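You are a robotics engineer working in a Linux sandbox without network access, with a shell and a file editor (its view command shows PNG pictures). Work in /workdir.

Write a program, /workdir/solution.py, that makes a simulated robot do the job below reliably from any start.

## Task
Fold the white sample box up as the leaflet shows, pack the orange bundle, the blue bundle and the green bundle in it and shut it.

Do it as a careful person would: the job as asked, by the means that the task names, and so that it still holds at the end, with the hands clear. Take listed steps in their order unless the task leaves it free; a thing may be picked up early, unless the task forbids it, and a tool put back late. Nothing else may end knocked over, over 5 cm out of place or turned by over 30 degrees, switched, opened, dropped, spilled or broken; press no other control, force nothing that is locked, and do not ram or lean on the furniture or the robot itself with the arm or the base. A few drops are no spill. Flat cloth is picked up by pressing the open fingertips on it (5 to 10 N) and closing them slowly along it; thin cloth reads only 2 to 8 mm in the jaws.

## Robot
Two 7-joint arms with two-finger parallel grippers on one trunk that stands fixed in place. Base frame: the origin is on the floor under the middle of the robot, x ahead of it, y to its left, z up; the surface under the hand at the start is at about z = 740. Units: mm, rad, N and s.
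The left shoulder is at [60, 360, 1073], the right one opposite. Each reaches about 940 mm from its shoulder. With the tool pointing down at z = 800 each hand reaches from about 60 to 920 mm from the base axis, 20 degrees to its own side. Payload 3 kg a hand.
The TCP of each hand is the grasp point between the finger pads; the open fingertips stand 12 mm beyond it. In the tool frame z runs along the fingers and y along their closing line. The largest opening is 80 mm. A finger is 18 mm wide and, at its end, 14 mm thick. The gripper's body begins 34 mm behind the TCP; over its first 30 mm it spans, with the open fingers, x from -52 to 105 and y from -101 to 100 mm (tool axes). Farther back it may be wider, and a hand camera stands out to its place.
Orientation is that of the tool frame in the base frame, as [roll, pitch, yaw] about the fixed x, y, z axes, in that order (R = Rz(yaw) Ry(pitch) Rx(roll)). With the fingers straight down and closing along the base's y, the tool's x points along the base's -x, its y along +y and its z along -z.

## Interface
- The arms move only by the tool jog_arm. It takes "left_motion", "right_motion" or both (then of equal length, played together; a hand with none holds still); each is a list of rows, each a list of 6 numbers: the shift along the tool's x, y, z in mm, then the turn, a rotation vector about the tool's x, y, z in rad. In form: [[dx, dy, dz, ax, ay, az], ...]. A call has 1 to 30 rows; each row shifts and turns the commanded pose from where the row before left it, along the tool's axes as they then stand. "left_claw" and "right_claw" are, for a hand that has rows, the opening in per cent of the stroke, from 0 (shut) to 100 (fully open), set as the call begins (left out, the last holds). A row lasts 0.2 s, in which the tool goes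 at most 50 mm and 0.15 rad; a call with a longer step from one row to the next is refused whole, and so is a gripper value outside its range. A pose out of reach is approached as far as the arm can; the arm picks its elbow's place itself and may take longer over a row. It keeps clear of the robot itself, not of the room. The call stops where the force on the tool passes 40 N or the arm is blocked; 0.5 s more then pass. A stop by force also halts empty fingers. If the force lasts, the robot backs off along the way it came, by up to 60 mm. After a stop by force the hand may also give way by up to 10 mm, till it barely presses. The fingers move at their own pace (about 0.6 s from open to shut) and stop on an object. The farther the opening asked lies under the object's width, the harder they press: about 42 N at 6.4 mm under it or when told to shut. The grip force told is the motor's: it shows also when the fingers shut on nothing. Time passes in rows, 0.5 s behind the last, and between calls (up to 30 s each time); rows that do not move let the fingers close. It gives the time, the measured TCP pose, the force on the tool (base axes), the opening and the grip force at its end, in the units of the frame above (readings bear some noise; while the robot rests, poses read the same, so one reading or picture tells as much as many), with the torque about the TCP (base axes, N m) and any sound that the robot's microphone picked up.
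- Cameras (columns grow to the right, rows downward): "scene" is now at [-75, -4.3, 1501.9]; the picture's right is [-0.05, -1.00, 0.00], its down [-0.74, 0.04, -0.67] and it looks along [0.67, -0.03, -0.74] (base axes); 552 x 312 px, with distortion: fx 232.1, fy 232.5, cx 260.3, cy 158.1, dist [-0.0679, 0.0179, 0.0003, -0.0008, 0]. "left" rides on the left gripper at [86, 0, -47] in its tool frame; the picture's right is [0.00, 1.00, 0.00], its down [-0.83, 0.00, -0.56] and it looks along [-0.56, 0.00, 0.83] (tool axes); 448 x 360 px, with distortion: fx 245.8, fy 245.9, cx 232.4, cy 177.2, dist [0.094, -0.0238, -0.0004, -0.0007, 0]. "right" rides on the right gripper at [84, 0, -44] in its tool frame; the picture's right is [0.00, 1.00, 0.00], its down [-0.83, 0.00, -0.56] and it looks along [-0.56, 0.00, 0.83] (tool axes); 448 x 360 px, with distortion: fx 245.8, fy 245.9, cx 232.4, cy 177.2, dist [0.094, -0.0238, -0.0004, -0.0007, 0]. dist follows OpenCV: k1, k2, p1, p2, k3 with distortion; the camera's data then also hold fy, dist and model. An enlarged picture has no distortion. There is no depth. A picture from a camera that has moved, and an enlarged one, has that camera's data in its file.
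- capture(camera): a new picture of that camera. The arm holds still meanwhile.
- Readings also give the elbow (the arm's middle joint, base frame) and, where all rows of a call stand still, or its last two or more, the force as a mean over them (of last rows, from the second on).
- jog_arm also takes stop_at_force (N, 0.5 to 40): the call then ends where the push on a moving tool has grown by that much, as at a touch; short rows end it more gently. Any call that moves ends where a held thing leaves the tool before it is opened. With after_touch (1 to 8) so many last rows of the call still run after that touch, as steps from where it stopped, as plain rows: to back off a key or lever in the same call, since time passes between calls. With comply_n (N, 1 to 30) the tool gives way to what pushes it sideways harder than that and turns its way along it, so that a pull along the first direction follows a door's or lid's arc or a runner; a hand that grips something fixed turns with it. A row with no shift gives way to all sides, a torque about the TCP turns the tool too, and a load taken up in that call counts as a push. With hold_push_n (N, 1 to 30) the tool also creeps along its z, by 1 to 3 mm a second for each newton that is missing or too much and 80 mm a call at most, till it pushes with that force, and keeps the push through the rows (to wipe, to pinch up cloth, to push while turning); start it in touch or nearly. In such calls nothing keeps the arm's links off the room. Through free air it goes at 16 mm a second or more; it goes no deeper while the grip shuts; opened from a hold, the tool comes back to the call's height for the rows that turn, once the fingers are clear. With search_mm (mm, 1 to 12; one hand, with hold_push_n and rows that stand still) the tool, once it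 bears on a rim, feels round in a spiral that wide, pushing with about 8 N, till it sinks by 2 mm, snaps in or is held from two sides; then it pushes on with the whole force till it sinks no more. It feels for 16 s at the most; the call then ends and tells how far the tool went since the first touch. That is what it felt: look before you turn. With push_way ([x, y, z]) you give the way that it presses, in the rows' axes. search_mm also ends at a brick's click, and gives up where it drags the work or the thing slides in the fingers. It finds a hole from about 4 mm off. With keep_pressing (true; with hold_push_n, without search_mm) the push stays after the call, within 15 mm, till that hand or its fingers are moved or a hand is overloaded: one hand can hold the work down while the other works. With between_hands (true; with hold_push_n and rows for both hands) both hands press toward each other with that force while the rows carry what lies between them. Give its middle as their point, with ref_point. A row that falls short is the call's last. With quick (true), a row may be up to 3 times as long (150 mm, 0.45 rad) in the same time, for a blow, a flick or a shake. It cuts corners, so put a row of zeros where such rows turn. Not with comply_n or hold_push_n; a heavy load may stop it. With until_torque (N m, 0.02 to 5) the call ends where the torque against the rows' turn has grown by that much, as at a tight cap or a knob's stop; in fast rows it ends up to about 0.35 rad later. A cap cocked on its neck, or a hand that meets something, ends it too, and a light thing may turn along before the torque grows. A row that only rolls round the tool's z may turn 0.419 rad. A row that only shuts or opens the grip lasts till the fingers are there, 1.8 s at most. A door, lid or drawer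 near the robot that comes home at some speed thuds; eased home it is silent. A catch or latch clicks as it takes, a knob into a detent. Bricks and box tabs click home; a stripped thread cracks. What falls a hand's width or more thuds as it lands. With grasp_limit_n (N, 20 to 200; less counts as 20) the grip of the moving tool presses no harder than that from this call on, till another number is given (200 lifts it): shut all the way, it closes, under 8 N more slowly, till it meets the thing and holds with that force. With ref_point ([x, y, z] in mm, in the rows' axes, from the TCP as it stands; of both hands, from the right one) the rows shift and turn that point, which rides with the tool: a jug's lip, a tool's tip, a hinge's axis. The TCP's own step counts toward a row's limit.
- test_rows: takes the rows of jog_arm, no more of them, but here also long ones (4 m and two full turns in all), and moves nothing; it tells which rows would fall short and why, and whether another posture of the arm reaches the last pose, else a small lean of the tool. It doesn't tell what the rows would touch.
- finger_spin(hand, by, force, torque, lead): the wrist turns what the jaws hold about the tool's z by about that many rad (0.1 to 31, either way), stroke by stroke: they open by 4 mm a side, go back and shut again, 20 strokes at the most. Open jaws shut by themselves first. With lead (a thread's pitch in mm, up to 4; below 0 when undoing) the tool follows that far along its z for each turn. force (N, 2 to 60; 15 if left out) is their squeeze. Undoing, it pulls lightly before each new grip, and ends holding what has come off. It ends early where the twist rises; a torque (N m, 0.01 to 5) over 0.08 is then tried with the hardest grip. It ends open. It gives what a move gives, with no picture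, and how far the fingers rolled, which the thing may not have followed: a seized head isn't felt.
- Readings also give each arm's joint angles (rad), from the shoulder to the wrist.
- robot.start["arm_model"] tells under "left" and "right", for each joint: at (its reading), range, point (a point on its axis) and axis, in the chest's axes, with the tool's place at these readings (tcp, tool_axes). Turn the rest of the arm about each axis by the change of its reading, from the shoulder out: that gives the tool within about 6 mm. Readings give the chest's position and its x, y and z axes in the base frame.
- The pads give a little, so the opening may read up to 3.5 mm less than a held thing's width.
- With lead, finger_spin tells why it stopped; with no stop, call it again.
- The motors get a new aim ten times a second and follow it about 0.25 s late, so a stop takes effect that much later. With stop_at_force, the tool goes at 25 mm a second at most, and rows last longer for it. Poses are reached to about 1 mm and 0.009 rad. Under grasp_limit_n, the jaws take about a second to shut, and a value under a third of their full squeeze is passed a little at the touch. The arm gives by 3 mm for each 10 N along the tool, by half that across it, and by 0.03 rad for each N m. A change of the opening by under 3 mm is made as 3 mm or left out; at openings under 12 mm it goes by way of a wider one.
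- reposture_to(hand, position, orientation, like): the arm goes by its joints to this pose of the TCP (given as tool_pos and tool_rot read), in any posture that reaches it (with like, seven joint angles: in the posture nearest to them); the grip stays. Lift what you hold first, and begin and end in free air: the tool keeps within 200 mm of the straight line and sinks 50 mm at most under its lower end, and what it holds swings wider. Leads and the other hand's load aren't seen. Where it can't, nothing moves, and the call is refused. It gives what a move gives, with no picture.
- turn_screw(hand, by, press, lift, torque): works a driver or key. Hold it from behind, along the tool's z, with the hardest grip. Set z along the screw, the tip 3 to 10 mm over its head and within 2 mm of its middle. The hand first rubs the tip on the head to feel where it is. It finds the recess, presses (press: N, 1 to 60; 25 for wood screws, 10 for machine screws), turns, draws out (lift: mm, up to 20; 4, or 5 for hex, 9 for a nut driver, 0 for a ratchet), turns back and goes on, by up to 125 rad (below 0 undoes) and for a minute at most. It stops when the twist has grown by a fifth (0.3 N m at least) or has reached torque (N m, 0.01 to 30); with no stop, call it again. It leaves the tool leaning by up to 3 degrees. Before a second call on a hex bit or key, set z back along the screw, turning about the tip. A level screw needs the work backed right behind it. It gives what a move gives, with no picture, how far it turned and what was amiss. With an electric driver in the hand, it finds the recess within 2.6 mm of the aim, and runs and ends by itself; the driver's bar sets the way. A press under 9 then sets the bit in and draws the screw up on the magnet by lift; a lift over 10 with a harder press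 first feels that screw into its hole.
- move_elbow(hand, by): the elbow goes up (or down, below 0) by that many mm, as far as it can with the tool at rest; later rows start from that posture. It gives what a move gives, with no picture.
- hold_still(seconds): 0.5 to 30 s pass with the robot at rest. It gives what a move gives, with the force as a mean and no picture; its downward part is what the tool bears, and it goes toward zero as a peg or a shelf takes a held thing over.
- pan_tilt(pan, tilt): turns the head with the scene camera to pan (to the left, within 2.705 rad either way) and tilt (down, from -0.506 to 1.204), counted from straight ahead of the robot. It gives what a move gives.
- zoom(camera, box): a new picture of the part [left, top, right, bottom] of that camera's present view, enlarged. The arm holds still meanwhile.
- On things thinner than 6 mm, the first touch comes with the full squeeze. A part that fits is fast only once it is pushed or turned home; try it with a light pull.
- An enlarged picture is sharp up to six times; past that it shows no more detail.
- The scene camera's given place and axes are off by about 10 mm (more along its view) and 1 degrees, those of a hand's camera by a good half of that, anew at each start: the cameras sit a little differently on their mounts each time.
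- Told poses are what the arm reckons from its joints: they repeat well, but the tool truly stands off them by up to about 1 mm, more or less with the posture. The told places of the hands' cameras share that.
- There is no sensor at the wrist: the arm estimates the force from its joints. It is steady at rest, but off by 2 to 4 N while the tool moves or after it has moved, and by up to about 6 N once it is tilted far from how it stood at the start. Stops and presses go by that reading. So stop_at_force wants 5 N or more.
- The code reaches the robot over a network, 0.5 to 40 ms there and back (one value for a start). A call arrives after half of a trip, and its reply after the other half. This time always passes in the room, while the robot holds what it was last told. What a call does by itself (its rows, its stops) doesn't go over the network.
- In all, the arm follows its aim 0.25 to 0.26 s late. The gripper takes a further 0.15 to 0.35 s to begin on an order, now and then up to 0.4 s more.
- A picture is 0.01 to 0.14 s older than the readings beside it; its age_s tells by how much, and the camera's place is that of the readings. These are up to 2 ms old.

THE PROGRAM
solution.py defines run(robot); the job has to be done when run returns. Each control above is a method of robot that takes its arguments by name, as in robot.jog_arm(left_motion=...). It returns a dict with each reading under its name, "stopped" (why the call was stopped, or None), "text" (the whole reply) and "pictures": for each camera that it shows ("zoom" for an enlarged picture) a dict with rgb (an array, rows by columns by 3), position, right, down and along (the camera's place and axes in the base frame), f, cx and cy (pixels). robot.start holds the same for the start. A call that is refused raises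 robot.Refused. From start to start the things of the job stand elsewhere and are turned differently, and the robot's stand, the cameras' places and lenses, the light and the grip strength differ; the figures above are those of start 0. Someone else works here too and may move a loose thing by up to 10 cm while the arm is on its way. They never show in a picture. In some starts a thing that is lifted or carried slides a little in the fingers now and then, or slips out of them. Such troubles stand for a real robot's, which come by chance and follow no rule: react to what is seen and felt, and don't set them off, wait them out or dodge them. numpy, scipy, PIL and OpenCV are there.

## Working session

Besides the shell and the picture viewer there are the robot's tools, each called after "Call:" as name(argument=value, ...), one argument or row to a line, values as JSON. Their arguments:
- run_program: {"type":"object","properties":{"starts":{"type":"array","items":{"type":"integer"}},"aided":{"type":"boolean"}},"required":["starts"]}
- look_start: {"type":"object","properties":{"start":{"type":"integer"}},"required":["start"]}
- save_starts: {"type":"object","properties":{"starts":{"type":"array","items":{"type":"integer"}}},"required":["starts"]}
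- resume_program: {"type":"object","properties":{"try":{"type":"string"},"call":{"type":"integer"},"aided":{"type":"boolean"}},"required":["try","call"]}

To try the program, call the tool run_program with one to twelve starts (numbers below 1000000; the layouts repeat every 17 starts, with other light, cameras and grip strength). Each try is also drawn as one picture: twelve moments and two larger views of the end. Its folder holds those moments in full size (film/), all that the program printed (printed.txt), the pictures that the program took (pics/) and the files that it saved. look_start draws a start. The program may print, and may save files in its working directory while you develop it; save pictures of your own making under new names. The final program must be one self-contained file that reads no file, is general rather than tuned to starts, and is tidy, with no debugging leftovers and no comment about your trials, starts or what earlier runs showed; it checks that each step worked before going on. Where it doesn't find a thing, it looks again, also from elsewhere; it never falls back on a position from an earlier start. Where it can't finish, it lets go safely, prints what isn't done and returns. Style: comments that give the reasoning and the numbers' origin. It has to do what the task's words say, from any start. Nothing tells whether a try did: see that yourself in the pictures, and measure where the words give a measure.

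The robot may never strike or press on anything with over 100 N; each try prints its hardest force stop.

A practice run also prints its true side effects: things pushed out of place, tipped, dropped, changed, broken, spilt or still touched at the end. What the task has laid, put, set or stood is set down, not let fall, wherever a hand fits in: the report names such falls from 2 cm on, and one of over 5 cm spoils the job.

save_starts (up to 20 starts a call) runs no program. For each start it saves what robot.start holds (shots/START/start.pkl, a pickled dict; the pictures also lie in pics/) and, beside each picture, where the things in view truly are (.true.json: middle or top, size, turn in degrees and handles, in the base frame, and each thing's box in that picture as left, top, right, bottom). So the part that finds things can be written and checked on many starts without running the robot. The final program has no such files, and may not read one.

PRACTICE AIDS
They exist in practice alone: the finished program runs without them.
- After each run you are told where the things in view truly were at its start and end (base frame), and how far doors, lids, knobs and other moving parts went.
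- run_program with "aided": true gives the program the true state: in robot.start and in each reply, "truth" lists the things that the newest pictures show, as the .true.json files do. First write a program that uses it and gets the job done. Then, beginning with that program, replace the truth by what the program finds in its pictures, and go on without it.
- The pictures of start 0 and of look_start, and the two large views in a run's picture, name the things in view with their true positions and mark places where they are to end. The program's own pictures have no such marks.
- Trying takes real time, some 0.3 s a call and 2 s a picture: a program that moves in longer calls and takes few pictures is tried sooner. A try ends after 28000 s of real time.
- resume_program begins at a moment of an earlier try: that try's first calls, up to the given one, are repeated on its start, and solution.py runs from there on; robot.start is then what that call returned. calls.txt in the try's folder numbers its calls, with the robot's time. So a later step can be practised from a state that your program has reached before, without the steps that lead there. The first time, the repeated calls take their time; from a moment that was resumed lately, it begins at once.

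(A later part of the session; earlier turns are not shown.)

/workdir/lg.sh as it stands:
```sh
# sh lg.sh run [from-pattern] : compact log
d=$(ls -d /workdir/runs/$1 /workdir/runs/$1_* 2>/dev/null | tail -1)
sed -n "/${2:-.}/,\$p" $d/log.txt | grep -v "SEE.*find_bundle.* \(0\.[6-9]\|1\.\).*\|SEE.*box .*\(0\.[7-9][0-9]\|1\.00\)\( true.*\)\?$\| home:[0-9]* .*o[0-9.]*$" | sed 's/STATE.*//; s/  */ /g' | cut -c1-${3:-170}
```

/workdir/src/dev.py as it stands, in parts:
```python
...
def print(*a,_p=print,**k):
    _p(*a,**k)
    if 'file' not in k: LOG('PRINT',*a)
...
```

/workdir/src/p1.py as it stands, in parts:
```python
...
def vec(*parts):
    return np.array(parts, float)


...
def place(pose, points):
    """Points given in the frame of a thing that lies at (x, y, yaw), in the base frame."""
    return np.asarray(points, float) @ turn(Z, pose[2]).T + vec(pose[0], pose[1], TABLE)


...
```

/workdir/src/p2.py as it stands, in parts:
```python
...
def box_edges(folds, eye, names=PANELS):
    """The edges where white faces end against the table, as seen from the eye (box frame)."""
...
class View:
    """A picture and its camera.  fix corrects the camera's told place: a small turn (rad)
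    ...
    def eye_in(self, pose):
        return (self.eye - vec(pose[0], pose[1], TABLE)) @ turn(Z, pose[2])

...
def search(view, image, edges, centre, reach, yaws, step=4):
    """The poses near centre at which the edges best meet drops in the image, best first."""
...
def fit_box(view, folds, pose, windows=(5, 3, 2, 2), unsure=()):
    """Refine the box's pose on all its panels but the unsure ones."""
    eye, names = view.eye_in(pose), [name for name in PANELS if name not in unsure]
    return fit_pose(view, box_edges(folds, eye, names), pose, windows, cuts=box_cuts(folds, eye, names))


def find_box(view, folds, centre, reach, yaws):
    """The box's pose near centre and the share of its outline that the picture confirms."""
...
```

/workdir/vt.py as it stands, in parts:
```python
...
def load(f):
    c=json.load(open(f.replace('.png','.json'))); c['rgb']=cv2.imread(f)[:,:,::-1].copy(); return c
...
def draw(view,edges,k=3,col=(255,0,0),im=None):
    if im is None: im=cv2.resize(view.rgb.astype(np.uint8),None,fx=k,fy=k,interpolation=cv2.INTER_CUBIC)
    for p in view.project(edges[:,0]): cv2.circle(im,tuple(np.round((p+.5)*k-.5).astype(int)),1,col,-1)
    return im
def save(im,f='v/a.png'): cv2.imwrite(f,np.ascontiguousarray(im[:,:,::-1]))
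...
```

```bash
cd /workdir && sed -n 1,340p src/p4.py
```

```text
# ---------------------------------------------------------------- the job

COLOURS = ("orange", "blue", "green")
# The middle of a wing's straight edge.
WING_U = 187
# A crease keeps 0.59 of the angle that it was held at for 8 s, and stays wherever it is
# left up to 8 degrees short of that.
HOLD_SECONDS = 8


class Eyes:
    """Knows where the box, the mat and the bundles are."""

    def __init__(self, robot):
        self.arms = Arms(robot)
        self.fix = dict.fromkeys(("scene", "left", "right"), np.zeros(6))
        self.scene = self.box = self.mat = self.mat_half = self.white = None
        self.folds, self.bundles, self.packed = {}, {}, []

    def picture(self, camera):
        return View(self.arms.call("capture", camera=camera)["pictures"][camera], self.fix[camera])

    def zoom(self, pose, u0, u1, half_width, heights=(0,)):
        """An enlarged scene picture of a block that is given in the frame of pose."""
        pixels = self.scene.project(place(pose, list(itertools.product((u0, u1), (-half_width, half_width), heights))))
        size = vec(*self.scene.white.shape[::-1])
        middle = (pixels.min(0) + pixels.max(0)) / 2
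        half = np.clip(np.ptp(pixels, axis=0) / 2, size / 12, size / 2)
        middle = np.clip(middle, half, size - half)
        reply = self.arms.call("zoom", camera="scene", box=np.r_[middle - half, middle + half].round().astype(int).tolist())
        return View(reply["pictures"]["zoom"], self.fix["scene"])

    def zoom_on_box(self):
        u, _, v, _ = zip(*footprint(self.folds))
        return self.zoom(self.box, min(u) - 20, END_U + 20, 200, (0, 60))

    def hand_picture(self, hand, over, axes):
        self.arms.fly({hand: [(over, axes)]}, {hand: 80}, still=2)
        return self.picture(NAME[hand])

    def wide_views(self):
        """Ever other looks at the whole mat: from the head, then from each hand."""
        self.arms.home()
        yield self.zoom(self.mat, -150, MAT_DEPTH + 20, self.mat_half + 70)
        for hand in NAME:
            view = self.hand_picture(hand, place(self.mat, (120, hand * 150, 330)), DOWN)
            self.arms.home()
            yield view

    def survey(self):
        """Find the flat blank, set the cameras right on it, then find the mat and the bundles."""
        for pan in (None, None, 0.0, 0.35, -0.35):
            self.arms.home()
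            if pan is not None:
                self.arms.call("pan_tilt", pan=pan, tilt=0.83)
            self.scene = self.picture("scene")
            self.box, share = find_box(self.scene, {}, vec(620, 0), 400, np.arange(0.0, 360, 3))
            if share > 0.35 and self.calibrated() and self.found_mat():
                return self.look_at_bundles()
        raise Trouble("the flat box is not to be seen on its mat")

    def calibrated(self):
        shots = []
        middle = place(self.box, MIDDLE)
        for hand in NAME:
            # Two places far apart for each of two turns of the hand: the shifts show how
            # the camera is turned, the turns show how it is shifted.
            for ahead, aside, height, axes in ((140, 130, 250, across(hand)), (-170, 130, 230, across(hand)),
                                               (-130, 190, 300, DOWN), (-130, -130, 230, DOWN)):
                over = middle + vec(ahead, hand * aside, height)
                over[:2] = min(over[0], 730), hand * max(hand * over[1], -120)
                shots.append((NAME[hand], self.hand_picture(hand, over, axes)))
            self.arms.home()
        shots.append(("scene", self.zoom_on_box()))
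        pose, fix, share = calibrate(shots, self.box)
        if share > 0.6:
            self.box, self.fix = pose, fix
            self.scene.correct(fix["scene"])
        return share > 0.6

    def found_mat(self):
        view = self.zoom((*place(self.box, MIDDLE)[:2], 0), -330, 400, 480)
        card = place(self.box, [[(u, v, 2 * HALF) for u in range(-100, 201, 20) for v in range(-100, 101, 20)]])
        self.white = np.median(view.sample(view.rgb, view.project(card))[0], 0)
        self.mat, self.mat_half = find_mat(view, self.white, place(self.box, MIDDLE)) or (None, None)
        return self.mat is not None

    def look_at_box(self, *choices):
        """With the hands away, find the box again and measure the folds in choices (see
        fit_folds).  Tells whether they were seen clearly."""
        views = self.wide_views()
        for _ in range(4):
            view = self.zoom_on_box()
            self.box, share = fit_pose(view, box_edges(self.folds, view.eye_in(self.box)), self.box)
            if share < 0.6:
                self.box, share = max((self.box, share), self.search_box(view), key=lambda found: found[1])
            if share > 0.4:
                break
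            with contextlib.suppress(StopIteration):
                self.box, _ = find_box(next(views), self.folds, place(self.mat, (150, 0, 0)), 300, np.arange(0.0, 360, 3))
        else:
            raise Trouble("the box is not to be seen")
        if not choices:
            return True
        folds, clearness = fit_folds(view, self.box, self.folds, *choices)
        if clearness > 0.3:
            self.folds = folds
            self.box, _ = fit_pose(view, box_edges(folds, view.eye_in(self.box)), self.box, (2, 2))
        return clearness > 0.3

    def search_box(self, view):
        return find_box(view, self.folds, self.box, 120, self.box[2] + np.arange(-30, 31, 3))

    def confirm_box(self):
        """With the hands over it and hiding much of it, make sure nobody has moved the box."""
        view = self.zoom_on_box()
        _, share = fit_pose(view, box_edges(self.folds, view.eye_in(self.box)), self.box, (2, 2))
        pose, better = self.search_box(view)
        if better > share + 0.1 and np.abs(pose - self.box).max() > 3:
            self.box = pose
            raise Trouble("the box has been moved")

    def bundle_near(self, colour, pose, height=0, reach=20, swing=8):
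        """A close look at a bundle that should be at pose; None if it isn't."""
        view = self.zoom(pose, -125 - reach, 125 + reach, 30 + reach, (height + BUNDLE[2],))
        found, share = find_bundle(view, colour, self.white, pose, reach, pose[2] + np.arange(-swing, swing + 1, 2), height)
        # In the hand, its body hides a third of the bundle.
        return found if share > 0.35 else None

    def look_at_bundles(self):
        """Find the bundles that are still to be packed."""
        missing = [colour for colour in COLOURS if colour not in self.packed]
        for view in self.wide_views():
            for colour in list(missing):
                pose, share = find_bundle(view, colour, self.white, place(self.mat, (200, 0, 0)), 420, np.arange(0.0, 360, 4))
                if share > 0.45:
                    close = self.bundle_near(colour, pose)
                    self.bundles[colour] = pose if close is None else close
                    missing.remove(colour)
            if not missing:
                return
        raise Trouble(f"the {missing[0]} bundle is not to be seen")


class Job(Eyes):
    def at(self, u, v, z, axes, point=TIP * Z, box=None):
        """The pose that puts a point of the tool at a place; place and axes in the box frame."""
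        box = self.box if box is None else box
        axes = turn(Z, box[2]) @ axes
        return place(box, (u, v, z)) - axes @ point, axes

    def go(self, hand, *poses, jaws=None, **options):
        return self.arms.move({hand: list(poses)}, None if jaws is None else {hand: jaws}, **options)

    def attempt(self, action, done, what):
        """Do a step until a look shows that it has worked, three times at the most."""
        for _ in range(3):
            try:
                action()
            except Trouble as trouble:
                print(f"While trying to {what}: {trouble}")
                self.arms.let_go()
            self.arms.home()
            if done():
                return
        raise Trouble(f"could not {what}")

    @property
    def facing(self):
        """+1 while the lid lies away from the robot, -1 while it lies toward it."""
        return 1 if cos(self.box[2]) > 0 else -1

    @property
    def near_hand(self):
        return 1 if place(self.box, MIDDLE)[1] > 0 else -1

    def hold_down(self, hand, u, v, axes, force, z=2 * HALF):
        """Pin the card with the fingertips, for as long as this hand is left alone."""
        # The last rows are short, as card on a table is hard.
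        self.go(hand, *(self.at(u, v, z + above, axes) for above in (15, 7, 3.5, 2, 0.8, -0.4, -1.7, -3)))
        # Begun in the air, the press would overshoot; 3 mm too deep is some 10 N.
        self.go(hand, self.arms.aim[hand], still=3, hold_push_n=force, keep_pressing=True,
                push_way=(-Z @ self.arms.aim[hand][1]).tolist())
        if abs(self.arms.lag(hand)[2] - 3) > 4:
            raise Trouble("the holding fingers did not come down on the card")

    # ------------------------------------------------------------ making room

    def clear(self, claims):
        """Move every bundle that lies in the way of the claims to a free place on the mat."""
        for _ in range(6):
            self.look_at_bundles()
            moves = self.ways_out(claims)
            if not moves:
                return
            try:
                self.put_aside(*moves[0])
            except Trouble as trouble:
                print(f"While making room: {trouble}")
                self.arms.let_go()
        raise Trouble("could not get the bundles out of the way")

    def ways_out(self, claims):
        """For each bundle in the way of the claims: its colour, a hand and the nearest free pose."""
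        spots = place(self.mat, [(a, b, 0) for a in np.arange(90, MAT_DEPTH - 115, 12)
                                 for b in np.arange(10 - self.mat_half, self.mat_half - 9, 6)])
        bundles, moves = dict(self.bundles), []
        for colour, pose in self.bundles.items():
            if gap(place(pose, BUNDLE_POINTS), claims) > 2:
                continue
            hand = 1 if pose[1] > place(self.box, MIDDLE)[1] else -1
            others = [other for name, other in bundles.items() if name != colour]
            # Lying aslant, a bundle fits into a corner of the mat that a turning box leaves.
            for slant in (0, -40 * hand):
                yaw = pose[2] + wrap(self.mat[2] + slant - pose[2], 180)
                free = spots[reaches(hand, spots)]
                for points, taken in ((BUNDLE_POINTS, [(self.box, footprint(self.folds))]), (BUNDLE_POINTS, claims),
                                      (BUNDLE_POINTS, [(other, [BUNDLE_PATCH, GRIP_PATCH]) for other in others]),
                                      (GRIP_POINTS, [(other, [BUNDLE_PATCH]) for other in others])):
                    free = free[gap(free[:, None] + points @ turn(Z, yaw).T, taken) > np.full(len(free), 6)]
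                # Slanted, its end must not reach past the mat's side, where other people's things lie.
                aside = np.abs((free - place(self.mat, (0, 0, 0))) @ turn(Z, self.mat[2])[:, 1])
                free = free[aside + 111 * abs(sin(slant)) < self.mat_half]
                if len(free):
                    break
            else:
                raise Trouble(f"there is no free place for the {colour} bundle")
            bundles[colour] = vec(*min(free, key=lambda spot: np.linalg.norm(spot[:2] - pose[:2]))[:2], yaw)
            moves.append((colour, hand, bundles[colour]))
        return moves

    def put_aside(self, colour, hand, goal):
        pose = self.bundles[colour]
        self.pick(hand, colour)
        # A short way needs no more height than it takes to pass over another bundle.
        height = 24 if np.linalg.norm(goal[:2] - pose[:2]) < 200 else CARRY
        grasp = place(goal, (GRIP_Z + TIP) * Z), turn(Z, goal[2] - pose[2]) @ self.arms.aim[hand][1]
        self.go(hand, shifted(self.arms.aim[hand], height * Z), shifted(grasp, height * Z), shifted(grasp, 8 * Z), carrying=True)
        self.set_down(hand, grasp)

    def pick(self, hand, colour, height=0):
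        """Shut the jaws on the middle of a bundle."""
        pose = self.bundles[colour]
        axes = turn(Z, wrap(pose[2] + 45 * hand, 180) - 45 * hand) @ DOWN
        grasp = (place(pose, (0, 0, height + GRIP_Z + TIP)), axes)
        # Opened no wider than needed, as neighbours may lie within 17 mm.
        self.arms.fly({hand: [shifted(grasp, 90 * Z), shifted(grasp, 24 * Z)]}, {hand: BUNDLE[1] + 7})
        if self.go(hand, grasp, stop_at_force=9):
            raise Trouble(f"the fingers met something on the way down to the {colour} bundle")
        if abs(self.arms.grip(hand, 0, grasp_limit_n=25) - BUNDLE[1]) > 4:
            raise Trouble(f"the {colour} bundle is not between the jaws")

    def set_down(self, hand, grasp):
        self.go(hand, grasp, stop_at_force=9, carrying=True)
        self.arms.grip(hand, BUNDLE[1] + 9, grasp_limit_n=200)
        self.arms.back_off(hand, 100 * Z)

    # ------------------------------------------------------------ sliding the box

    def working_pose(self, patches):
        """Where to put the box: square to the table, with the front flaps over its edge so
        that a finger gets under them, and with the bundles off the patches if that can be."""
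        # At x = 526 the arms reach the tuck.  The front crease has to stay on the table.
        ahead = np.clip(526 - self.mat[0], 82 - MAT_MARGIN, 145 - MAT_MARGIN)
        points = np.array([place(pose, BUNDLE_POINTS) for pose in self.bundles.values()])
        options = []
        for aside in np.arange(200 - self.mat_half, self.mat_half - 199, 5):
            goal = vec(*place(self.mat, (ahead, aside, 0))[:2], self.mat[2])
            claims = [(pose, footprint(self.folds)) for pose in slide_path(self.box, goal)] + [(goal, patches)]
            gaps = gap(points, claims)
            merit = np.minimum(gaps, 15).sum() - 100 * np.sum(gaps < 2) - 0.02 * abs(abs(goal[1]) - 50)
            options.append((merit, goal, claims))
        for _, goal, claims in sorted(options, key=lambda option: -option[0]):
            with contextlib.suppress(Trouble):
                self.ways_out(claims)
                return goal, claims
        raise Trouble("there is no room to slide the box into place")

    def slide(self, side, goal):
        """Pinch a raised side, which also stands it upright, and take the box to goal."""
        angle = wrap(goal[2] - self.box[2])
        # For a long turn the near hand has to reach both sides, and its wrist turns further
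        # one way than the other.
        hand = side if abs(angle) < 45 else self.near_hand
        axes = DOWN if hand * angle > -60 else turn(Z, 180) @ DOWN
        top = side * (FLOOR_V + WALL * cos(self.folds["side", side]) / 2)
        self.arms.fly({hand: [self.at(0, top, 110, axes), self.at(0, top, 70, axes)]}, {hand: 36})
        self.confirm_box()
        self.go(hand, self.at(0, top, 25, axes), self.at(0, side * FLOOR_V, 25, axes))
        self.arms.grip(hand, PINCH)
        self.go(hand, *(self.at(0, side * FLOOR_V, 25, axes, box=pose) for pose in slide_path(self.box, goal)), step=15)
        self.box, self.folds["side", side] = goal, 90
        self.arms.grip(hand, 24)
        self.arms.back_off(hand, 85 * Z)

    def arrange(self, side, patches):
        self.look_at_bundles()
        goal, claims = self.working_pose(patches)
        self.clear(claims)
        self.attempt(lambda: self.slide(side, goal),
                     lambda: self.look_at_box() and np.abs(wrap(self.box - goal) / [8, 8, 4]).max() < 1,
                     "slide the box into place")

    # ------------------------------------------------------------ folding

    def lift_flap(self, side, u, crease, edge, holder, top):
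        """Fold a side or a wing over to the angle top, from where it lies flat on the table.

        Nothing gets under the flap, so the back of the shut fingers leans on its cut edge
        and takes it up by friction, then pushes it on by its face.
        """
        hand, flip = side * self.facing, turn(Z, 90 - 90 * self.facing)
        holder_axes, length = flip @ across(-hand), edge - crease

        def finger(out, z):
            return self.at(u, side * (crease + out), z, flip @ DOWN, vec(0, -hand * FINGER, TIP))

        def on_face(angle, radius=length - 12):
            return finger(*(radius * heading(angle) + HALF * heading(angle - 90) + (0, HALF)))

        self.arms.fly({-hand: [self.at(*holder, z, holder_axes) for z in (90, 25)],
                       hand: [finger(length + 6, z) for z in (90, 25)]}, {-hand: 70, hand: 0})
        self.hold_down(-hand, *holder, holder_axes, 30)
        self.confirm_box()
        if self.go(hand, finger(length + 6, 1.5), stop_at_force=9):
            raise Trouble("the fingers met something beside the flap")
        # 5 mm too far gives about 8 N on the edge, three times what the crease asks.
        self.go(hand, finger(length + 6, -0.3), finger(length - 5, -0.3), step=4)
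        self.go(hand, *(finger((length - 5) * cos(angle), (length - 3) * sin(angle))
                        for angle in (2, 5, 9, 14, 20, 27, 34, 41, 48, 56)))
        arc = [on_face(angle) for angle in np.linspace(90, top, 7)]
        self.go(hand, *arc, step=10)
        self.arms.wait(HOLD_SECONDS)
        self.go(hand, *arc[::-1], finger(22, length - 8), finger(22, 90), step=12)
        self.arms.back_off(-hand, 85 * Z)

    def fold_side(self, side):
        name, ears = ("side", side), [("ear", side, end) for end in (1, -1)]
```

```bash
cd /workdir && sed -n 341,700p src/p4.py
```

```text
        def action():
            self.clear([(self.box, [finger_patch(side, 0, SIDE_V)])])
            self.look_at_box()
            self.lift_flap(side, 0, FLOOR_V, SIDE_V, (0, -side * 80), 159)

        def done():
            # On the way over, the ears meet the card and stay bent outward.
            self.folds.update({name: 90, **dict.fromkeys(ears, -30)})
            if self.look_at_box(([name], np.arange(86, 97, 2)), (ears, np.arange(-46, -13, 4))):
                return True
            self.folds.update(dict.fromkeys(ears, 0))
            self.look_at_box(([name], np.arange(0, 90, 2)))
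            return False

        self.attempt(action, done, "fold a side up")

    def fold_sides(self):
        points = np.concatenate([place(pose, BUNDLE_POINTS) for pose in self.bundles.values()])
        first = max(NAME, key=lambda side: gap(points, [(self.box, [finger_patch(side, 0, SIDE_V)])]))
        self.fold_side(first)
        self.arrange(first, [finger_patch(-first, 0, SIDE_V)])
        self.fold_side(-first)

    def turn_ears(self, side, ends):
        """Fold ears in with the jaws as a loose fork.

        The fork twists an ear about its crease; a plain push would tip the side over instead.
        """
        up, inside = vec(0, side * cos(89), sin(89)), vec(0, -side * sin(89), cos(89))

        def fork(end, angle, above=0):
            way = end * cos(angle) * X + sin(angle) * inside
            point = vec(end * EAR_U, side * FLOOR_V, HALF) + (28 + above) * up + 44 * way
            return self.at(*point, np.column_stack([-way, np.cross(up, way), -up]))

        holder = (178, -side * 60)
        self.arms.fly({-side: [self.at(*holder, 90, across(-side))], side: [self.at(0, side * 150, 110, across(side))]},
                      {-side: 56, side: 40})
        self.hold_down(-side, *holder, across(-side), 20)
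        self.confirm_box()
        for end in ends:
            # The wrist turns no further out than this; the open fork still takes the ear in.
            start = max(self.folds["ear", side, end], -25)
            self.go(side, fork(end, start, 55), fork(end, start), jaws=40)
            self.arms.grip(side, 6)
            self.go(side, *(fork(end, angle) for angle in (*np.arange(start + 7.5, 152, 7.5), 152)))
            self.arms.wait(5)
            self.go(side, *(fork(end, angle) for angle in np.linspace(152, 85, 10)[1:]))
            self.arms.grip(side, 24)
            self.go(side, fork(end, 85, 55))
            self.folds["ear", side, end] = 85
        self.arms.back_off(-side, 90 * Z)

    def fold_ears(self):
        def ends_out(side):
            return [end for end in (-1, 1) if self.folds["ear", side, end] < 76]

        def done(side):
            ears = [("ear", side, end) for end in (-1, 1)]
            self.look_at_box(([("side", side)], np.arange(78, 95, 2)), (ears, np.arange(77, 94, 4)))
            seen = [self.look_at_box(([ear], np.arange(-50, 120, 2))) for ear in ears]
            return all(seen) and not ends_out(side)

        for side in NAME:
            self.attempt(lambda: self.turn_ears(side, ends_out(side)), lambda: done(side), "fold the ears in")
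        # The sides have sagged outward by now, which lifts the ears into the inner wall's way.
        self.attempt(lambda: self.slide(1, self.box), self.look_at_box, "stand a side upright")
        self.arrange(-1, [finger_patch(side, WING_U, WING_V) for side in NAME])

    def roll_front(self):
        """Raise the front wall, roll the inner wall over the ears and press its tabs home."""
        # Leaning back this far, the near hand's wrist would come too close to its shoulder.
        hand, opening = -self.near_hand, 40

        def back(u, z, up=0, opening=opening):
            return self.at(u, 70 * hand, z, across(hand, 45), on_finger(hand, opening / 2 + FINGER, up))

        def under(angle, bend, opening=0):
            """The far finger's back under the flap's end, with its upper creases bent by bend."""
            way = heading(180 - angle - bend)
            end = (vec(-FLOOR_U, HALF) + 52.9 * heading(180 - angle) + 7 * heading(180 - angle - bend / 2)
                   + 53.4 * way + HALF * heading(270 - angle - bend))
            return back(*end, 12, opening) if angle + bend < 45 else back(*(end - 12 * way), 0, opening)

        def pad(u, z, lean, opening, up=0):
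            """The near finger's pad on the outside of the front wall."""
            return self.at(u, 70 * hand, z + up, across(hand, lean), on_finger(hand, -opening / 2, up))

        def rolled(z, lean, opening):
            return pad(-63.2, z, lean, opening, 15.5)

        # First break the lowest crease alone: it bears the most while the flap is long.
        # The robot's own stand leaves no more room than this behind the flap.
        before = shifted(under(-4, 0), -19 * turn(Z, self.box[2])[:, 0])
        self.arms.fly({-hand: [self.at(66, -v * hand, z, across(-hand)) for v, z in ((200, 150), (25, 90), (25, 25))],
                       hand: [self.at(-30, 120 * hand, 130, across(hand)), shifted(before, 110 * Z), shifted(before, 60 * Z)]},
                      {-hand: 80, hand: 0})
        self.hold_down(-hand, 66, -25 * hand, across(-hand), 25)
        self.confirm_box()
        self.go(hand, before)
        self.go(hand, *(under(*state) for state in ((-4, 0), (3, 3), (10, 7), (20, 9), (32, 9), (45, 9), (60, 9), (75, 9))), step=8)
        self.go(hand, under(60, 6), under(45, 3), under(28, 0), under(28, 0, opening), step=12)
        self.arms.grip(hand, opening)
        # The holder makes way; the far finger then curls the flap over and down inside while
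        # the near one comes to rest against the wall.
        self.arms.back_off(-hand, 25 * Z)
        self.hold_down(-hand, 115, -25 * hand, across(-hand), 25)
        self.go(hand, *(back(u, z) for u, z in ((-138, 64), (-108, 89), (-70, 97), (-52, 96), (-39, 91), (-25, 78))), step=8)
        for z, lean in ((38, 35), (32, 30), (26, 30), (20, 30)):
            self.go(hand, pad(-65, z, lean, opening), step=8)
        self.go(hand, pad(-63.4, 18, 15, 34), jaws=34, step=3, swing=3.5)
        self.go(hand, pad(-63.4, 17, 0, 30), jaws=30, step=3, swing=3.5)
        self.go(hand, rolled(18, -12, 30), step=3, swing=3.5)
        self.go(hand, rolled(17, -12, 24), jaws=0, step=3, still=3)
        # Rolling the pinch one way lifts the tabs over the floor, the other way drags them
        # down into their slots.
        self.arms.heard = ""
        for lean in (-8, -4, 0, -8, -16, -24):
            self.go(hand, rolled(16, lean, float(self.arms.reading(hand, "opening"))), step=1, swing=2, still=1)
        self.arms.grip(hand, 36)
        self.arms.aim[hand] = self.arms.pose(hand)
        self.go(hand, rolled(20, 0, 30), rolled(100, 0, 30))
        self.arms.back_off(-hand, 90 * Z)

    def fold_front(self):
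        def done():
            self.folds.update({"front wall": 90, "wall top": 85, "inner wall": 95})
            self.folds.update({("ear", side, -1): 90 for side in NAME})
            self.look_at_box()
            return self.arms.heard.count("click") >= 2

        self.attempt(self.roll_front, done, "lock the front wall")

    def fold_wing(self, side):
        name = ("wing", side)

        def action():
            self.clear([(self.box, [finger_patch(side, WING_U, WING_V)])])
            self.look_at_box()
            self.lift_flap(side, WING_U, LID_V, WING_V, (170, -side * 70), 165)

        def done():
            # A wing has to lean in a little to pass inside the side when the lid comes down.
            self.folds[name] = 95
            return self.look_at_box(([name], np.arange(0, 112, 1.5))) and self.folds[name] > 91

        self.attempt(action, done, "fold a wing of the lid")

    def lift_tuck(self):
        """Fold the tuck like a wing, but only so far that it springs back to about 47 degrees:
        that spring against the inner wall is all that keeps the lid shut."""
        hand, length = self.near_hand, END_U - TUCK_U

        def finger(out, z):
            # Tilted outward the hand reaches further; its lower corner is then the tip.
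            return self.at(TUCK_U + out, 75 * hand, z, across(hand, 0, 15), on_finger(hand, -FINGER) + 6 * X)

        def on_face(angle):
            return finger(*(35 * heading(angle) + HALF * heading(angle - 90) + (0, HALF)))

        holder = (157, -25 * hand)
        self.arms.fly({-hand: [self.at(*holder, z, across(-hand)) for z in (100, 25)],
                       hand: [finger(length + 6, z) for z in (80, 25)]}, {-hand: 80, hand: 0})
        self.hold_down(-hand, *holder, across(-hand), 30)
        self.confirm_box()
        if self.go(hand, finger(length + 6, 1.5), stop_at_force=9):
            raise Trouble("the fingers met something behind the tuck")
        # This crease is twice as long as a side's and needs 13 N on the edge.
        self.go(hand, finger(length + 6, -0.3), finger(length - 8.5, -0.3), step=3, still=2)
        self.go(hand, *(finger(length * cos(angle) - 8.5 * (1 - angle / 80), (length - 3) * sin(angle))
                        for angle in (2, 5, 9, 14, 20, 27, 34, 41, 48, 56)), step=3)
        self.go(hand, finger(14, 35), on_face(85), on_face(96), step=10)
        self.arms.wait(1)
        self.go(hand, on_face(80), finger(45, 25), finger(45, 80), step=10)
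        self.arms.back_off(-hand, 85 * Z)

    def fold_lid_flaps(self):
        for side in NAME:
            self.fold_wing(side)

        def action():
            self.clear([(self.box, [(TUCK_U, END_U + 40, -100, 100)])])
            self.look_at_box()
            self.lift_tuck()

        def done():
            self.folds["tuck"] = 47
            return self.look_at_box((["tuck"], np.arange(0, 80, 2))) and self.folds["tuck"] > 30

        self.attempt(action, done, "fold the tuck")

    # ------------------------------------------------------------ packing

    def pack_one(self, colour, level):
        self.look_at_bundles()
        self.look_at_box()
        pose = self.bundles[colour]
        hand = 1 if pose[1] > self.box[1] else -1
        self.pick(hand, colour)
        over = self.at(STACK_U, 0, CARRY + GRIP_Z, across(hand))
        yaw = pose[2] + Rotation.from_matrix(over[1] @ self.arms.aim[hand][1].T).as_euler("xyz", degrees=True)[2]
        self.go(hand, shifted(self.arms.aim[hand], CARRY * Z), over, step=40, carrying=True)
        # The bundle may have been shifted before the jaws shut, or have slid in them since.
        held = self.bundle_near(colour, vec(*over[0][:2], yaw), CARRY, 100, 4)
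        if held is None:
            raise Trouble(f"the {colour} bundle is not to be seen in the hand")
        off = (vec(*held[:2], 0) - over[0]) @ turn(Z, self.box[2])[:, 1]
        # The hand's body, 46 mm above the tips, has to stay clear of the front wall.
        grasp = self.at(STACK_U, -off, max(level + GRIP_Z, 12), across(hand))
        self.go(hand, self.at(STACK_U, -off, CARRY + GRIP_Z, across(hand)), carrying=True)
        self.set_down(hand, grasp)
        self.bundles[colour] = vec(*place(self.box, (STACK_U, 0, 0))[:2], yaw)

    def pack(self):
        for index, colour in enumerate(COLOURS):
            level = 2 * HALF + index * BUNDLE[2]

            def done():
                self.look_at_box()
                pose = self.bundle_near(colour, self.bundles[colour], level)
                if pose is None:
                    return False
                u, v, _ = (vec(*pose[:2], 0) - vec(*self.box[:2], 0)) @ turn(Z, self.box[2])
                return abs(u - STACK_U) < 10 and abs(v) < 4 and abs(wrap(pose[2] - self.box[2] + 90, 180)) < 4

            self.attempt(lambda: self.pack_one(colour, level), done, f"pack the {colour} bundle")
            self.packed.append(colour)
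            del self.bundles[colour]

    # ------------------------------------------------------------ shutting

    def close_lid(self):
        hand = self.near_hand
        other = -hand

        def on_tuck(wall, lid, tuck, radius, out=0):
            angle = wall + lid + tuck
            return (vec(FLOOR_U, HALF) + WALL * heading(wall) + (TUCK_U - LID_U) * heading(wall + lid)
                    + radius * heading(angle) + out * heading(angle - 90))

        def pinch(wall, lid, tuck, radius=17):
            u, z = on_tuck(wall, lid, tuck, radius)
            return self.at(u, hand * 88, z, across(hand, wall + lid + tuck - 90))

        def straddle(lid, aside=20, back=0, opening=62):
            behind = vec(64, 41)
            way = heading(lid + 90)
            start = vec(FLOOR_U, HALF + WALL) + HALF * heading(lid) - behind
            span = start + (np.sqrt((start @ way) ** 2 - start @ start + opening ** 2) - start @ way) * way
            u, z = behind + span / 2 + back * heading(78)
            return self.at(u, other * aside, z, across(other, -np.degrees(np.arctan2(span[1], -span[0])), 15))

        def finger(u, z):
            return self.at(u, hand * 25, z, across(hand, 10, 15))

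        def push(lid, tuck, out=0):
            u, z = on_tuck(90, lid, tuck, 29, HALF + out)
            return self.at(u, hand * 25, z, across(hand, 10, 15), on_finger(hand, 12.5, 1))

        leaning = turn(Y, -25) @ DOWN
        self.arms.fly({other: [self.at(-59, other * 88, z, leaning) for z in (120, 80)],
                       hand: [pinch(0, 0, 90, radius) for radius in (90, 60)]}, {other: 32, hand: 80})
        self.hold_down(other, -59, other * 88, leaning, 20, 58.5)
        self.confirm_box()
        self.go(hand, pinch(0, 0, 90))
        self.arms.grip(hand, 0)
        self.go(hand, *(pinch(*state) for state in (
            (3, 3, 85), (7, 7, 78), (12, 10, 72), (18, 12, 66), (26, 12, 60), (34, 12, 55), (42, 12, 50), (50, 12, 48),
            (58, 12, 46), (66, 12, 45), (74, 12, 44), (81, 13, 43), (87, 15, 42), (87, 22, 40))), step=12)
        self.arms.back_off(other, 30 * Z)
        self.arms.fly({other: [self.at(-80, other * 200, 130, leaning), self.at(40, other * 270, 200, across(other))]}, {other: 62})
        self.go(hand, *(pinch(87, lid, 35) for lid in (30, 38, 46, 55)), step=8)
        self.arms.fly({other: [straddle(55, 200, 60), straddle(55, back=50), straddle(55, back=15)]})
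        self.go(other, straddle(55), step=5)
        self.arms.grip(hand, 36)
        self.arms.back_off(hand, -70 * self.arms.aim[hand][1][:, 2])
        self.arms.fly({hand: [self.at(-130, hand * 60, 160, across(hand, 40)), push(55, 30, 25), push(55, 30, 8)]}, {hand: 0})
        for tuck in (45, 60, 75, 90, 103):
            self.go(hand, push(55, tuck - 7), push(55, tuck), step=5)
        for lid, tuck in ((60, 104), (64, 104), (67, 103), (70, 100)):
            self.arms.move({hand: [push(lid, tuck)], other: [straddle(lid)]}, step=5)
        self.go(other, straddle(76), step=3, swing=3)
        self.go(hand, finger(-85, 80), finger(-85, 115), step=10)
        self.go(other, straddle(84), step=3, swing=3)
        self.arms.wait(3)
        self.arms.fly({other: [straddle(84, back=60), self.at(40, other * 270, 200, across(other))]})
        self.go(hand, finger(-30, 105), finger(-30, 85), step=15)
        self.go(hand, finger(-30, 72), finger(-30, 62), step=3)
        self.arms.wait(HOLD_SECONDS)
        self.go(hand, finger(-30, 70), step=5)
        self.arms.back_off(hand, 60 * Z)

    def centre_box(self):
        """Take the box by its front wall to where both arms have room for the lid."""
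        hand = self.near_hand
        goal = vec(self.box[0], 40 * hand, self.box[2])

        def on_wall(z, box=None):
            return self.at(-57, 0, z, across(hand), box=box)

        self.arms.fly({hand: [on_wall(120), on_wall(75)]}, {hand: 22})
        self.confirm_box()
        if self.go(hand, on_wall(40), stop_at_force=9):
            raise Trouble("the fingers did not pass round the front wall")
        self.arms.grip(hand, 0, grasp_limit_n=20)
        self.go(hand, on_wall(40, goal), step=12)
        self.box = goal
        self.arms.grip(hand, 22, grasp_limit_n=200)
        self.arms.back_off(hand, 70 * Z)

    def shut(self):
        if abs(self.box[1]) > 65:
            self.attempt(self.centre_box, lambda: self.look_at_box() and abs(self.box[1]) < 65, "slide the box to the middle")
        self.attempt(self.close_lid, lambda: True, "shut the lid")


# Fingertips this high above a bundle's underside pass over the flat card beside it.
GRIP_Z = 5
# A carried bundle's underside: 15 mm above the walls.
CARRY = 72
# The stack's place: the middle between the inner wall with the tuck and the back ears.
STACK_U = 3
# An opening that holds the card with half of the full squeeze.
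PINCH = 1.5


def run(robot):
    job = Job(robot)
    steps = [("find the box and the bundles", job.survey), ("fold the sides up", job.fold_sides),
             ("fold the ears in", job.fold_ears), ("fold and lock the front wall", job.fold_front),
             ("fold the lid's wings and tuck", job.fold_lid_flaps), ("pack the bundles", job.pack),
             ("shut the lid", job.shut)]
    for index, (_, step) in enumerate(steps):
        try:
            step()
        except Trouble as trouble:
            job.arms.let_go()
            with contextlib.suppress(Trouble):
                job.arms.home()
            print(f"Stopped: {trouble}. Not done: {'; '.join(what for what, _ in steps[index:])}.")
            return
    print("The box is folded, packed and shut.")
```

```bash
cd /workdir && cat vt.py t4.py off.py; ls runs | tail -30; ls shots
```

```text
import json,glob,time,pickle,sys,re
for p in ('p1','p2'): exec(open(f'src/{p}.py').read())
np.set_printoptions(precision=2,suppress=True,linewidth=200)
def load(f):
    c=json.load(open(f.replace('.png','.json'))); c['rgb']=cv2.imread(f)[:,:,::-1].copy(); return c
def truth(i):
    T={}
    for f in glob.glob(f'shots/{i%17}/pics/*.true.json'):
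        d=json.load(open(f)); d=d if isinstance(d,list) else d.get('things',d)
        for t in d: T[t['name']]=t
    return T
def tpose(t,a=0): return vec(*t['centre'][:2],t['yaw']+a)
def draw(view,edges,k=3,col=(255,0,0),im=None):
    if im is None: im=cv2.resize(view.rgb.astype(np.uint8),None,fx=k,fy=k,interpolation=cv2.INTER_CUBIC)
    for p in view.project(edges[:,0]): cv2.circle(im,tuple(np.round((p+.5)*k-.5).astype(int)),1,col,-1)
    return im
def save(im,f='v/a.png'): cv2.imwrite(f,np.ascontiguousarray(im[:,:,::-1]))
def states(run):
    out=[]
    with open(f'runs/{run}/states.pkl','rb') as f:
        while True:
            try: out.append(pickle.load(f))
            except EOFError: return out
KEY={'RF':('ear',-1,-1),'RB':('ear',-1,1),'LF':('ear',1,-1),'LB':('ear',1,1),'RS':('side',-1),'LS':('side',1),'FW':'front wall','WT':'wall top','IW':'inner wall','BW':'back wall','LID':'lid','TK':'tuck','RW':('wing',-1),'LW':('wing',1)}
def tfolds(s): return {KEY[k]:v for k,v in s['T'].items() if k in KEY}
def sview(s): return View(s['pic'],s['fix'][s['cam']])
def grid(ims,cols,f='v/a.png',scale=1):
    h=max(i.shape[0] for i in ims); w=max(i.shape[1] for i in ims); rows=(len(ims)+cols-1)//cols; o=np.zeros((rows*h,cols*w,3),np.uint8)
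    for k,i in enumerate(ims): o[k//cols*h:k//cols*h+i.shape[0],k%cols*w:k%cols*w+i.shape[1]]=i
    save(cv2.resize(o,None,fx=scale,fy=scale,interpolation=cv2.INTER_AREA if scale<1 else cv2.INTER_CUBIC),f)
exec(open('vt.py').read())
for run in sys.argv[1:]:
  last=None
  for s in states(run):
    if 'look_at_box' not in s['where'] or s['cam']!='scene': continue
    F=tfolds(s); key=(tuple(round(v/3) for v in F.values()),s['T']['box'])
    if key==last: continue
    last=key; v=sview(s); tb=vec(*s['T']['box'][:3])
    G={k:(0 if abs(a)<4 else a) for k,a in F.items()}
    p,sh=fit_box(v,G,tb+[2,2,0.5],unsure=['tuck'] if G.get('tuck',0)>4 else [])
    o=''
    for k,a in G.items():
        if a and (k=='tuck' or k[0] in('side','ear','wing')) and not(k[0]=='ear' and k[2]==-1 and G.get('front wall')):
            f,c=fit_folds(v,p,G,([k],np.arange(-50,120,2) if k[0]=='ear' else np.arange(0,112,2)))
            o+=' %s %.0f:%.0f(%.2f)'%([n for n in KEY if KEY[n]==k][0],a,f[k],c)
    print(run[4:],s['call'],(p-tb).round(1),'%.2f'%sh,o)
"""offline kinematic run of the whole job with vision replaced by truth"""
import sys
exec(open('vt.py').read())
for p in('p3','p4'): exec(open(f'src/{p}.py').read())
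import fake,traceback,os
ALL=os.environ.get('ALL')
class F(fake.Fake):
    def reposture_to(s,hand,position,orientation,like):
        R=Rotation.from_euler('xyz',orientation).as_matrix(); s.q[hand],e=fake.ik(hand,np.array(like),np.array(position),R,40); s.cmd[hand]=(np.array(position),R); return s.reply()
    def jog_arm(s,**k):
        for h in('left','right'):
            for r in k.get(h+'_motion',[]): assert np.linalg.norm(r[:3])<=50 and np.linalg.norm(r[3:])<=.15,r
        r=super().jog_arm(**k)
        for h in('left','right'):
            if k.get('grasp_limit_n')==25 and h+'_motion' in k: r[h+'_opening']=44
        r['heard']='click, click'; return r
class O(Job):
    def picture(s,c): return None
    def zoom_on_box(s): return None
    def look_at_box(s,*c): return True
    def confirm_box(s): pass
    def look_at_bundles(s): s.arms.home()
    def bundle_near(s,c,p,*a): return p
    def hold_down(s,hand,u,v,axes,force,z=3): s.go(hand,*(s.at(u,v,z+a,axes) for a in(15,0)))
    def put_aside(s,c,h,g):
        Job.put_aside(s,c,h,g); print('   aside',c,h,s.bundles[c].round(),'->',g.round()); s.bundles[c]=g
def sim(i,box=None,verbose=True):
    st=pickle.load(open(f'shots/{i}/start.pkl','rb')); T=truth(i); f=F(st); j=O(f)
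    j.box=tpose(T['white sample box'],90) if box is None else box; j.bundles={c:tpose(T[c+' bundle']) for c in COLOURS}
    m={0:(473,-22),1:(424,-72),2:(424,-72),3:(473,-72),4:(424,-22),5:(473,-122),6:(424,-22),7:(424,-72),8:(424,-22),9:(473,28),10:(473,78),11:(424,-72),12:(473,78),13:(473,78),14:(424,-72),15:(424,-72),16:(473,28)}[i]
    j.mat=vec(*m,0); j.mat_half=314
    global calibrate; calibrate=lambda shots,p:(p,j.fix,1); j.scene=type('S',(),{'correct':lambda s,f:0})()
    j.arms.home(); f.reset(); out={}
    for n in('calibrated','fold_sides','fold_ears','fold_front','fold_lid_flaps','pack','shut'):
        getattr(j,n)(); out[n]=(f.clr,max(f.short.values()),f.lim,f.low,f.q4); r=f.report()
        if verbose and (ALL or out[n][0][0]<17 or out[n][1]>1 or out[n][2][0]<.15 or n=='fold_ears'): print(i,'%-14s'%n,r[:-9],j.box.round())
    return out,j,f
def one(i):
    import io,contextlib
    b=io.StringIO()
    with contextlib.redirect_stdout(b):
        try: sim(i)
        except Exception: print(i,'EXC',traceback.format_exc()[-300:])
    return b.getvalue()
if __name__=='__main__':
    from multiprocessing import Pool
    for r in Pool(2).imap(one,list(map(int,sys.argv[1:]))): print(r,end='')
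022_start0
023_start0
024_start0
025_start0
026_start0
027_start0
028_start0
029_start0
030_start0
031_start0
032_start0
033_start0
034_start0
035_start0
036_start0
037_start0
038_start0
039_start1
039_start13
039_start17
039_start2
039_start4
040_start17
041_start0
042_start0
043_start0
044_start1
044_start13
044_start2
044_start5
0
1
10
11
12
13
14
15
16
2
3
4
5
6
7
8
9
```

```bash
cd /workdir && cat t1.py | head -40; sh lg.sh 044_start2 . 200 | head -40; ls runs/044_start2 runs/044_start2/pics | head -40
```

```text
exec(open('vt.py').read())
for i in range(17):
    v=View(load(f'shots/{i}/pics/000_scene.png')); t=time.time()
    p,a=find_box(v,{},vec(620,0),400,np.arange(0,360,3.))
    e=p-tpose(truth(i)['white sample box'],90); e[2]=wrap(e[2]); print(i,e,'%.2f %.1fs'%(a,time.time()-t))
for i in (1,2,4,13,17):
    fs=sorted(glob.glob(f'runs/039_start{i}/pics/*.png'))[4:11]
    shots=[(re.sub('zoom','scene',f.split('_')[-1][:-4]),View(load(f))) for f in fs]
    p,a=find_box(View(load(f'runs/039_start{i}/pics/000_scene.png')),{},vec(620,0),400,np.arange(0,360,3.)); t=time.time()
    p,fix,a=calibrate(shots,p)
    e=p-tpose(truth(i)['white sample box'],90); e[2]=wrap(e[2]); print(i,p,e,'%.2f %.1fs'%(a,time.time()-t),{k:np.r_[np.degrees(f[:3]),f[3:]] for k,f in fix.items()})
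    pickle.dump((p,fix,shots),open(f'/tmp/cal{i}.pkl','wb'))
#1 t3 home:589 l F[ 0 -1 0] d[-1.1 -0.4 -0.8] o80.1 r F[ 2 -1 0] d[ 0.2 0.1 -0.7] o80.1 box=(660,-161,182,0) or=(646,133,748,-4,0) bl=(666,-374,748,-5,0) gr=(581,208,748,0,0) LW=0.0 LB=0.0 LS=0.0
 SEE survey:695 find_box [ 704.7 -135.6 270.6] 0.44
#5 t16 hand_picture:676 l F[0 0 1] d[-0.6 -0.8 0.9] o80.1 RF=-0.0 RS=0.0 FW=-0.0 WT=-0.0 IW=-0.0 RB=0.0
#7 t18 hand_picture:676 l F[ 0 -1 1] d[-1.4 0.2 0.5] o80.1 RW=0.0 BW=-0.0 LID=-0.0 TK=-0.0
#9 t22 hand_picture:676 l F[ 0 -2 1] d[-0.6 0.1 0.9] o80.1
#11 t23 hand_picture:676 l F[-1 -1 2] d[-1. -0.1 0.4] o80.1
#14 t30 hand_picture:676 r F[0 0 1] d[ 0.4 -1.1 -0.1] o80.1 LF=-0.0
#16 t32 hand_picture:676 r F[2 0 1] d[-0. -0. 0.2] o80.1
#18 t35 hand_picture:676 r F[1 0 1] d[ 0.2 0.1 -0.1] o80.1
#20 t38 hand_picture:676 r F[2 1 1] d[ 1.2 -0.3 -0.6] o80.1
 SEE calibrate:323 find_box [ 659.2 -134.8 271.1] 0.16
 SEE calibrate:323 find_box [ 650.5 -138.9 263.8] 0.18
 SEE calibrate:323 find_box [ 651.5 -147.4 270.9] 0.25
 SEE calibrate:323 find_box [ 651.8 -148.6 270.6] 0.25
 SEE calibrate:323 find_box [ 650.8 -159.3 271.5] 0.26
 SEE calibrate:323 find_box [641.3 -76.9 275.1] 0.11
 SEE calibrate:323 find_box [647.3 -72.7 275.1] 0.20
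 SEE calibrate:323 find_box [ 655.8 -157.4 272. ] 0.29
 SEE calibrate:323 find_box [ 701. -136.5 271.1] 0.21
 SEE calibrated:713 calibrate [ 665.8 -143.2 269. ] 0.03
 SEE survey:695 find_box [ 704.9 -135.7 270.6] 0.43
#26 t49 hand_picture:676 l F[-1 -1 0] d[-0.3 0.2 0. ] o80.1
#28 t52 hand_picture:676 l F[-1 -1 1] d[0.3 0.1 1.6] o80.1
#30 t55 hand_picture:676 l F[ 0 -1 0] d[ 0.3 -0.1 0.9] o80.1
#32 t57 hand_picture:676 l F[ 1 -1 1] d[-0.7 0.4 0.9] o80.1
#35 t62 hand_picture:676 r F[2 1 1] d[ 0.3 -1.2 -0.6] o80.1
#37 t64 hand_picture:676 r F[4 0 1] d[ 0.5 -0.6 -0.8] o80.1
#39 t67 hand_picture:676 r F[ 1 1 -1] d[-0. -0.4 -1.1] o80.1
#41 t70 hand_picture:676 r F[1 2 0] d[ 0.7 -0. -2. ] o80.1
#42 t71 hand_picture:676 r F[ 1 2 -1] d[ 0.8 -0.3 0.7] o80.1
 SEE calibrate:323 find_box [ 658.7 -157.9 271. ] 0.22
 SEE calibrate:323 find_box [ 651.9 -138.5 263.9] 0.18
 SEE calibrate:323 find_box [ 651.4 -147. 270.8] 0.26
 SEE calibrate:323 find_box [ 652.1 -148.3 270.7] 0.25
 SEE calibrate:323 find_box [ 650.2 -159.7 271.7] 0.26
 SEE calibrate:323 find_box [641.2 -76.8 275.1] 0.10
 SEE calibrate:323 find_box [647. -72.2 275.1] 0.19
 SEE calibrate:323 find_box [ 655. -157.7 271.8] 0.27
 SEE calibrate:323 find_box [ 703.3 -136.6 272.1] 0.19
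 SEE calibrated:713 calibrate [ 656.7 -149.9 270.8] 0.15
runs/044_start2:
calls.txt
film
film.png
log.txt
pics
printed.txt
solution.py
states.pkl

runs/044_start2/pics:
000_left.json
000_left.png
000_right.json
000_right.png
000_scene.json
000_scene.png
005_scene.json
005_scene.png
007_left.json
007_left.png
010_left.json
010_left.png
012_left.json
012_left.png
014_left.json
014_left.png
018_right.json
018_right.png
020_right.json
020_right.png
023_right.json
023_right.png
025_right.json
025_right.png
028_zoom.json
028_zoom.png
030_scene.json
030_scene.png
032_left.json
```

```bash
cd /workdir && cat > /tmp/a.py <<'E'
exec(open('vt.py').read())
v=View(load('runs/044_start2/pics/005_scene.png'))
t=time.time();p,a=find_box(v,{},vec(620,0),400,np.arange(0,360,3.));print(p,a,time.time()-t)
yaws=np.arange(0,360,3.)
for g in np.array_split(yaws,1+len(yaws)//16):
    e=box_edges({},v.eye_in((620,0,g.mean())))
    ps=search(v,v.white,e[::3],vec(620,0),400,g)
    print(ps[0],fit_box(v,{},ps[0]))
print(fit_box(v,{},vec(660,-161,182)), fit_box(v,{},vec(660,-161,182),(8,5,3,2,2)))
im=draw(v,place(p,box_edges({},v.eye_in(p))),2); tp=vec(660,-161,182); im=draw(v,place(tp,box_edges({},v.eye_in(tp))),2,(0,0,255),im); save(im)
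E
python3 /tmp/a.py
```

```text
[ 704.66 -135.6   270.62] 0.44481605351170567 0.9435906410217285
[ 592. -152.    0.] (array([ 583.19, -152.81,   -2.45]), np.float64(0.30434782608695654))
[ 712. -232.   87.] (array([ 708.95, -235.04,   91.48]), np.float64(0.40468227424749165))
[ 716. -236.   90.] (array([ 708.99, -235.01,   91.43]), np.float64(0.4080267558528428))
[ 680. -152.  177.] (array([ 683.03, -143.2 ,  181.59]), np.float64(0.4280936454849498))
[ 692. -148.  180.] (array([ 683.03, -143.21,  181.59]), np.float64(0.42474916387959866))
[ 704. -136.  267.] (array([ 704.66, -135.6 ,  270.62]), np.float64(0.44481605351170567))
[ 704. -136.  270.] (array([ 704.69, -135.6 ,  270.63]), np.float64(0.44481605351170567))
[ 612. -152.  357.] (array([ 612.79, -154.44,  358.84]), np.float64(0.3745819397993311))
(array([ 683.02, -143.22,  181.58]), np.float64(0.4280936454849498)) (array([ 683.4 , -154.04,  181.21]), np.float64(0.4682274247491639))
```

View /workdir/v/a.png

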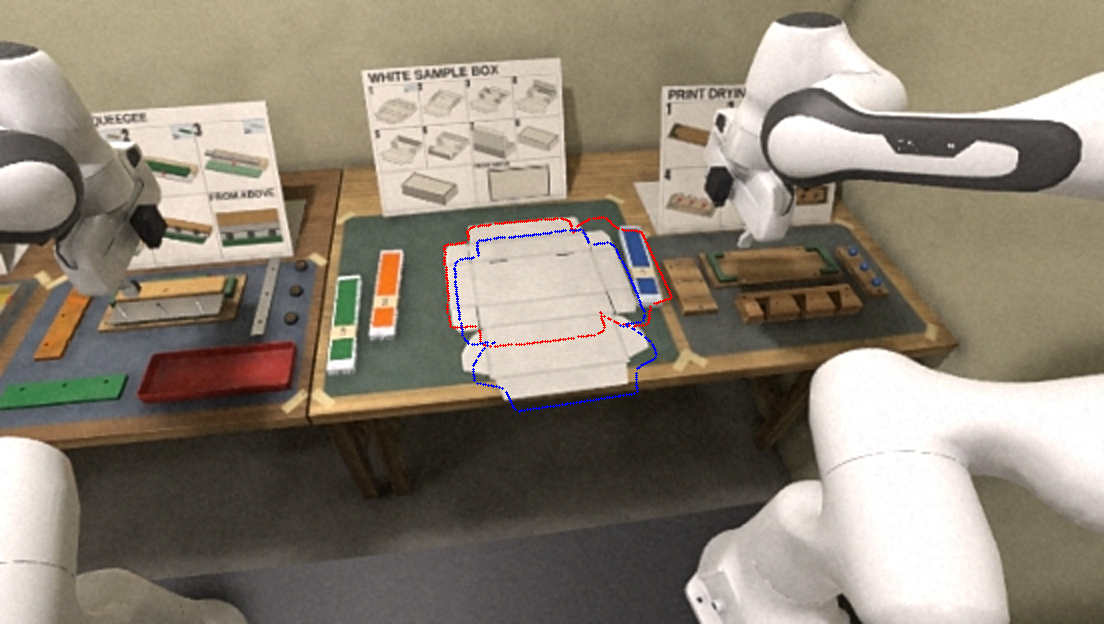

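Call:
save_starts(
  starts=[18,19,20,21,22,23,24,25,26,27,28,29,30,31,32,33,34,36,53,70],
)

```text
shots/18: start.pkl, pics/000_scene.true.json, pics/000_right.true.json, pics/000_left.true.json
shots/19: start.pkl, pics/000_scene.true.json, pics/000_right.true.json, pics/000_left.true.json
shots/20: start.pkl, pics/000_scene.true.json, pics/000_right.true.json, pics/000_left.true.json
shots/21: start.pkl, pics/000_scene.true.json, pics/000_right.true.json, pics/000_left.true.json
shots/22: start.pkl, pics/000_scene.true.json, pics/000_right.true.json, pics/000_left.true.json
shots/23: start.pkl, pics/000_scene.true.json, pics/000_right.true.json, pics/000_left.true.json
shots/24: start.pkl, pics/000_scene.true.json, pics/000_right.true.json, pics/000_left.true.json
shots/25: start.pkl, pics/000_scene.true.json, pics/000_right.true.json, pics/000_left.true.json
shots/26: start.pkl, pics/000_scene.true.json, pics/000_right.true.json, pics/000_left.true.json
shots/27: start.pkl, pics/000_scene.true.json, pics/000_right.true.json, pics/000_left.true.json
shots/28: start.pkl, pics/000_scene.true.json, pics/000_right.true.json, pics/000_left.true.json
shots/29: start.pkl, pics/000_scene.true.json, pics/000_right.true.json, pics/000_left.true.json
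shots/30: start.pkl, pics/000_scene.true.json, pics/000_right.true.json, pics/000_left.true.json
shots/31: start.pkl, pics/000_scene.true.json, pics/000_right.true.json, pics/000_left.true.json
shots/32: start.pkl, pics/000_scene.true.json, pics/000_right.true.json, pics/000_left.true.json
shots/33: start.pkl, pics/000_scene.true.json, pics/000_right.true.json, pics/000_left.true.json
shots/34: start.pkl, pics/000_scene.true.json, pics/000_right.true.json, pics/000_left.true.json
shots/36: start.pkl, pics/000_scene.true.json, pics/000_right.true.json, pics/000_left.true.json
shots/53: start.pkl, pics/000_scene.true.json, pics/000_right.true.json, pics/000_left.true.json
shots/70: start.pkl, pics/000_scene.true.json, pics/000_right.true.json, pics/000_left.true.json
```

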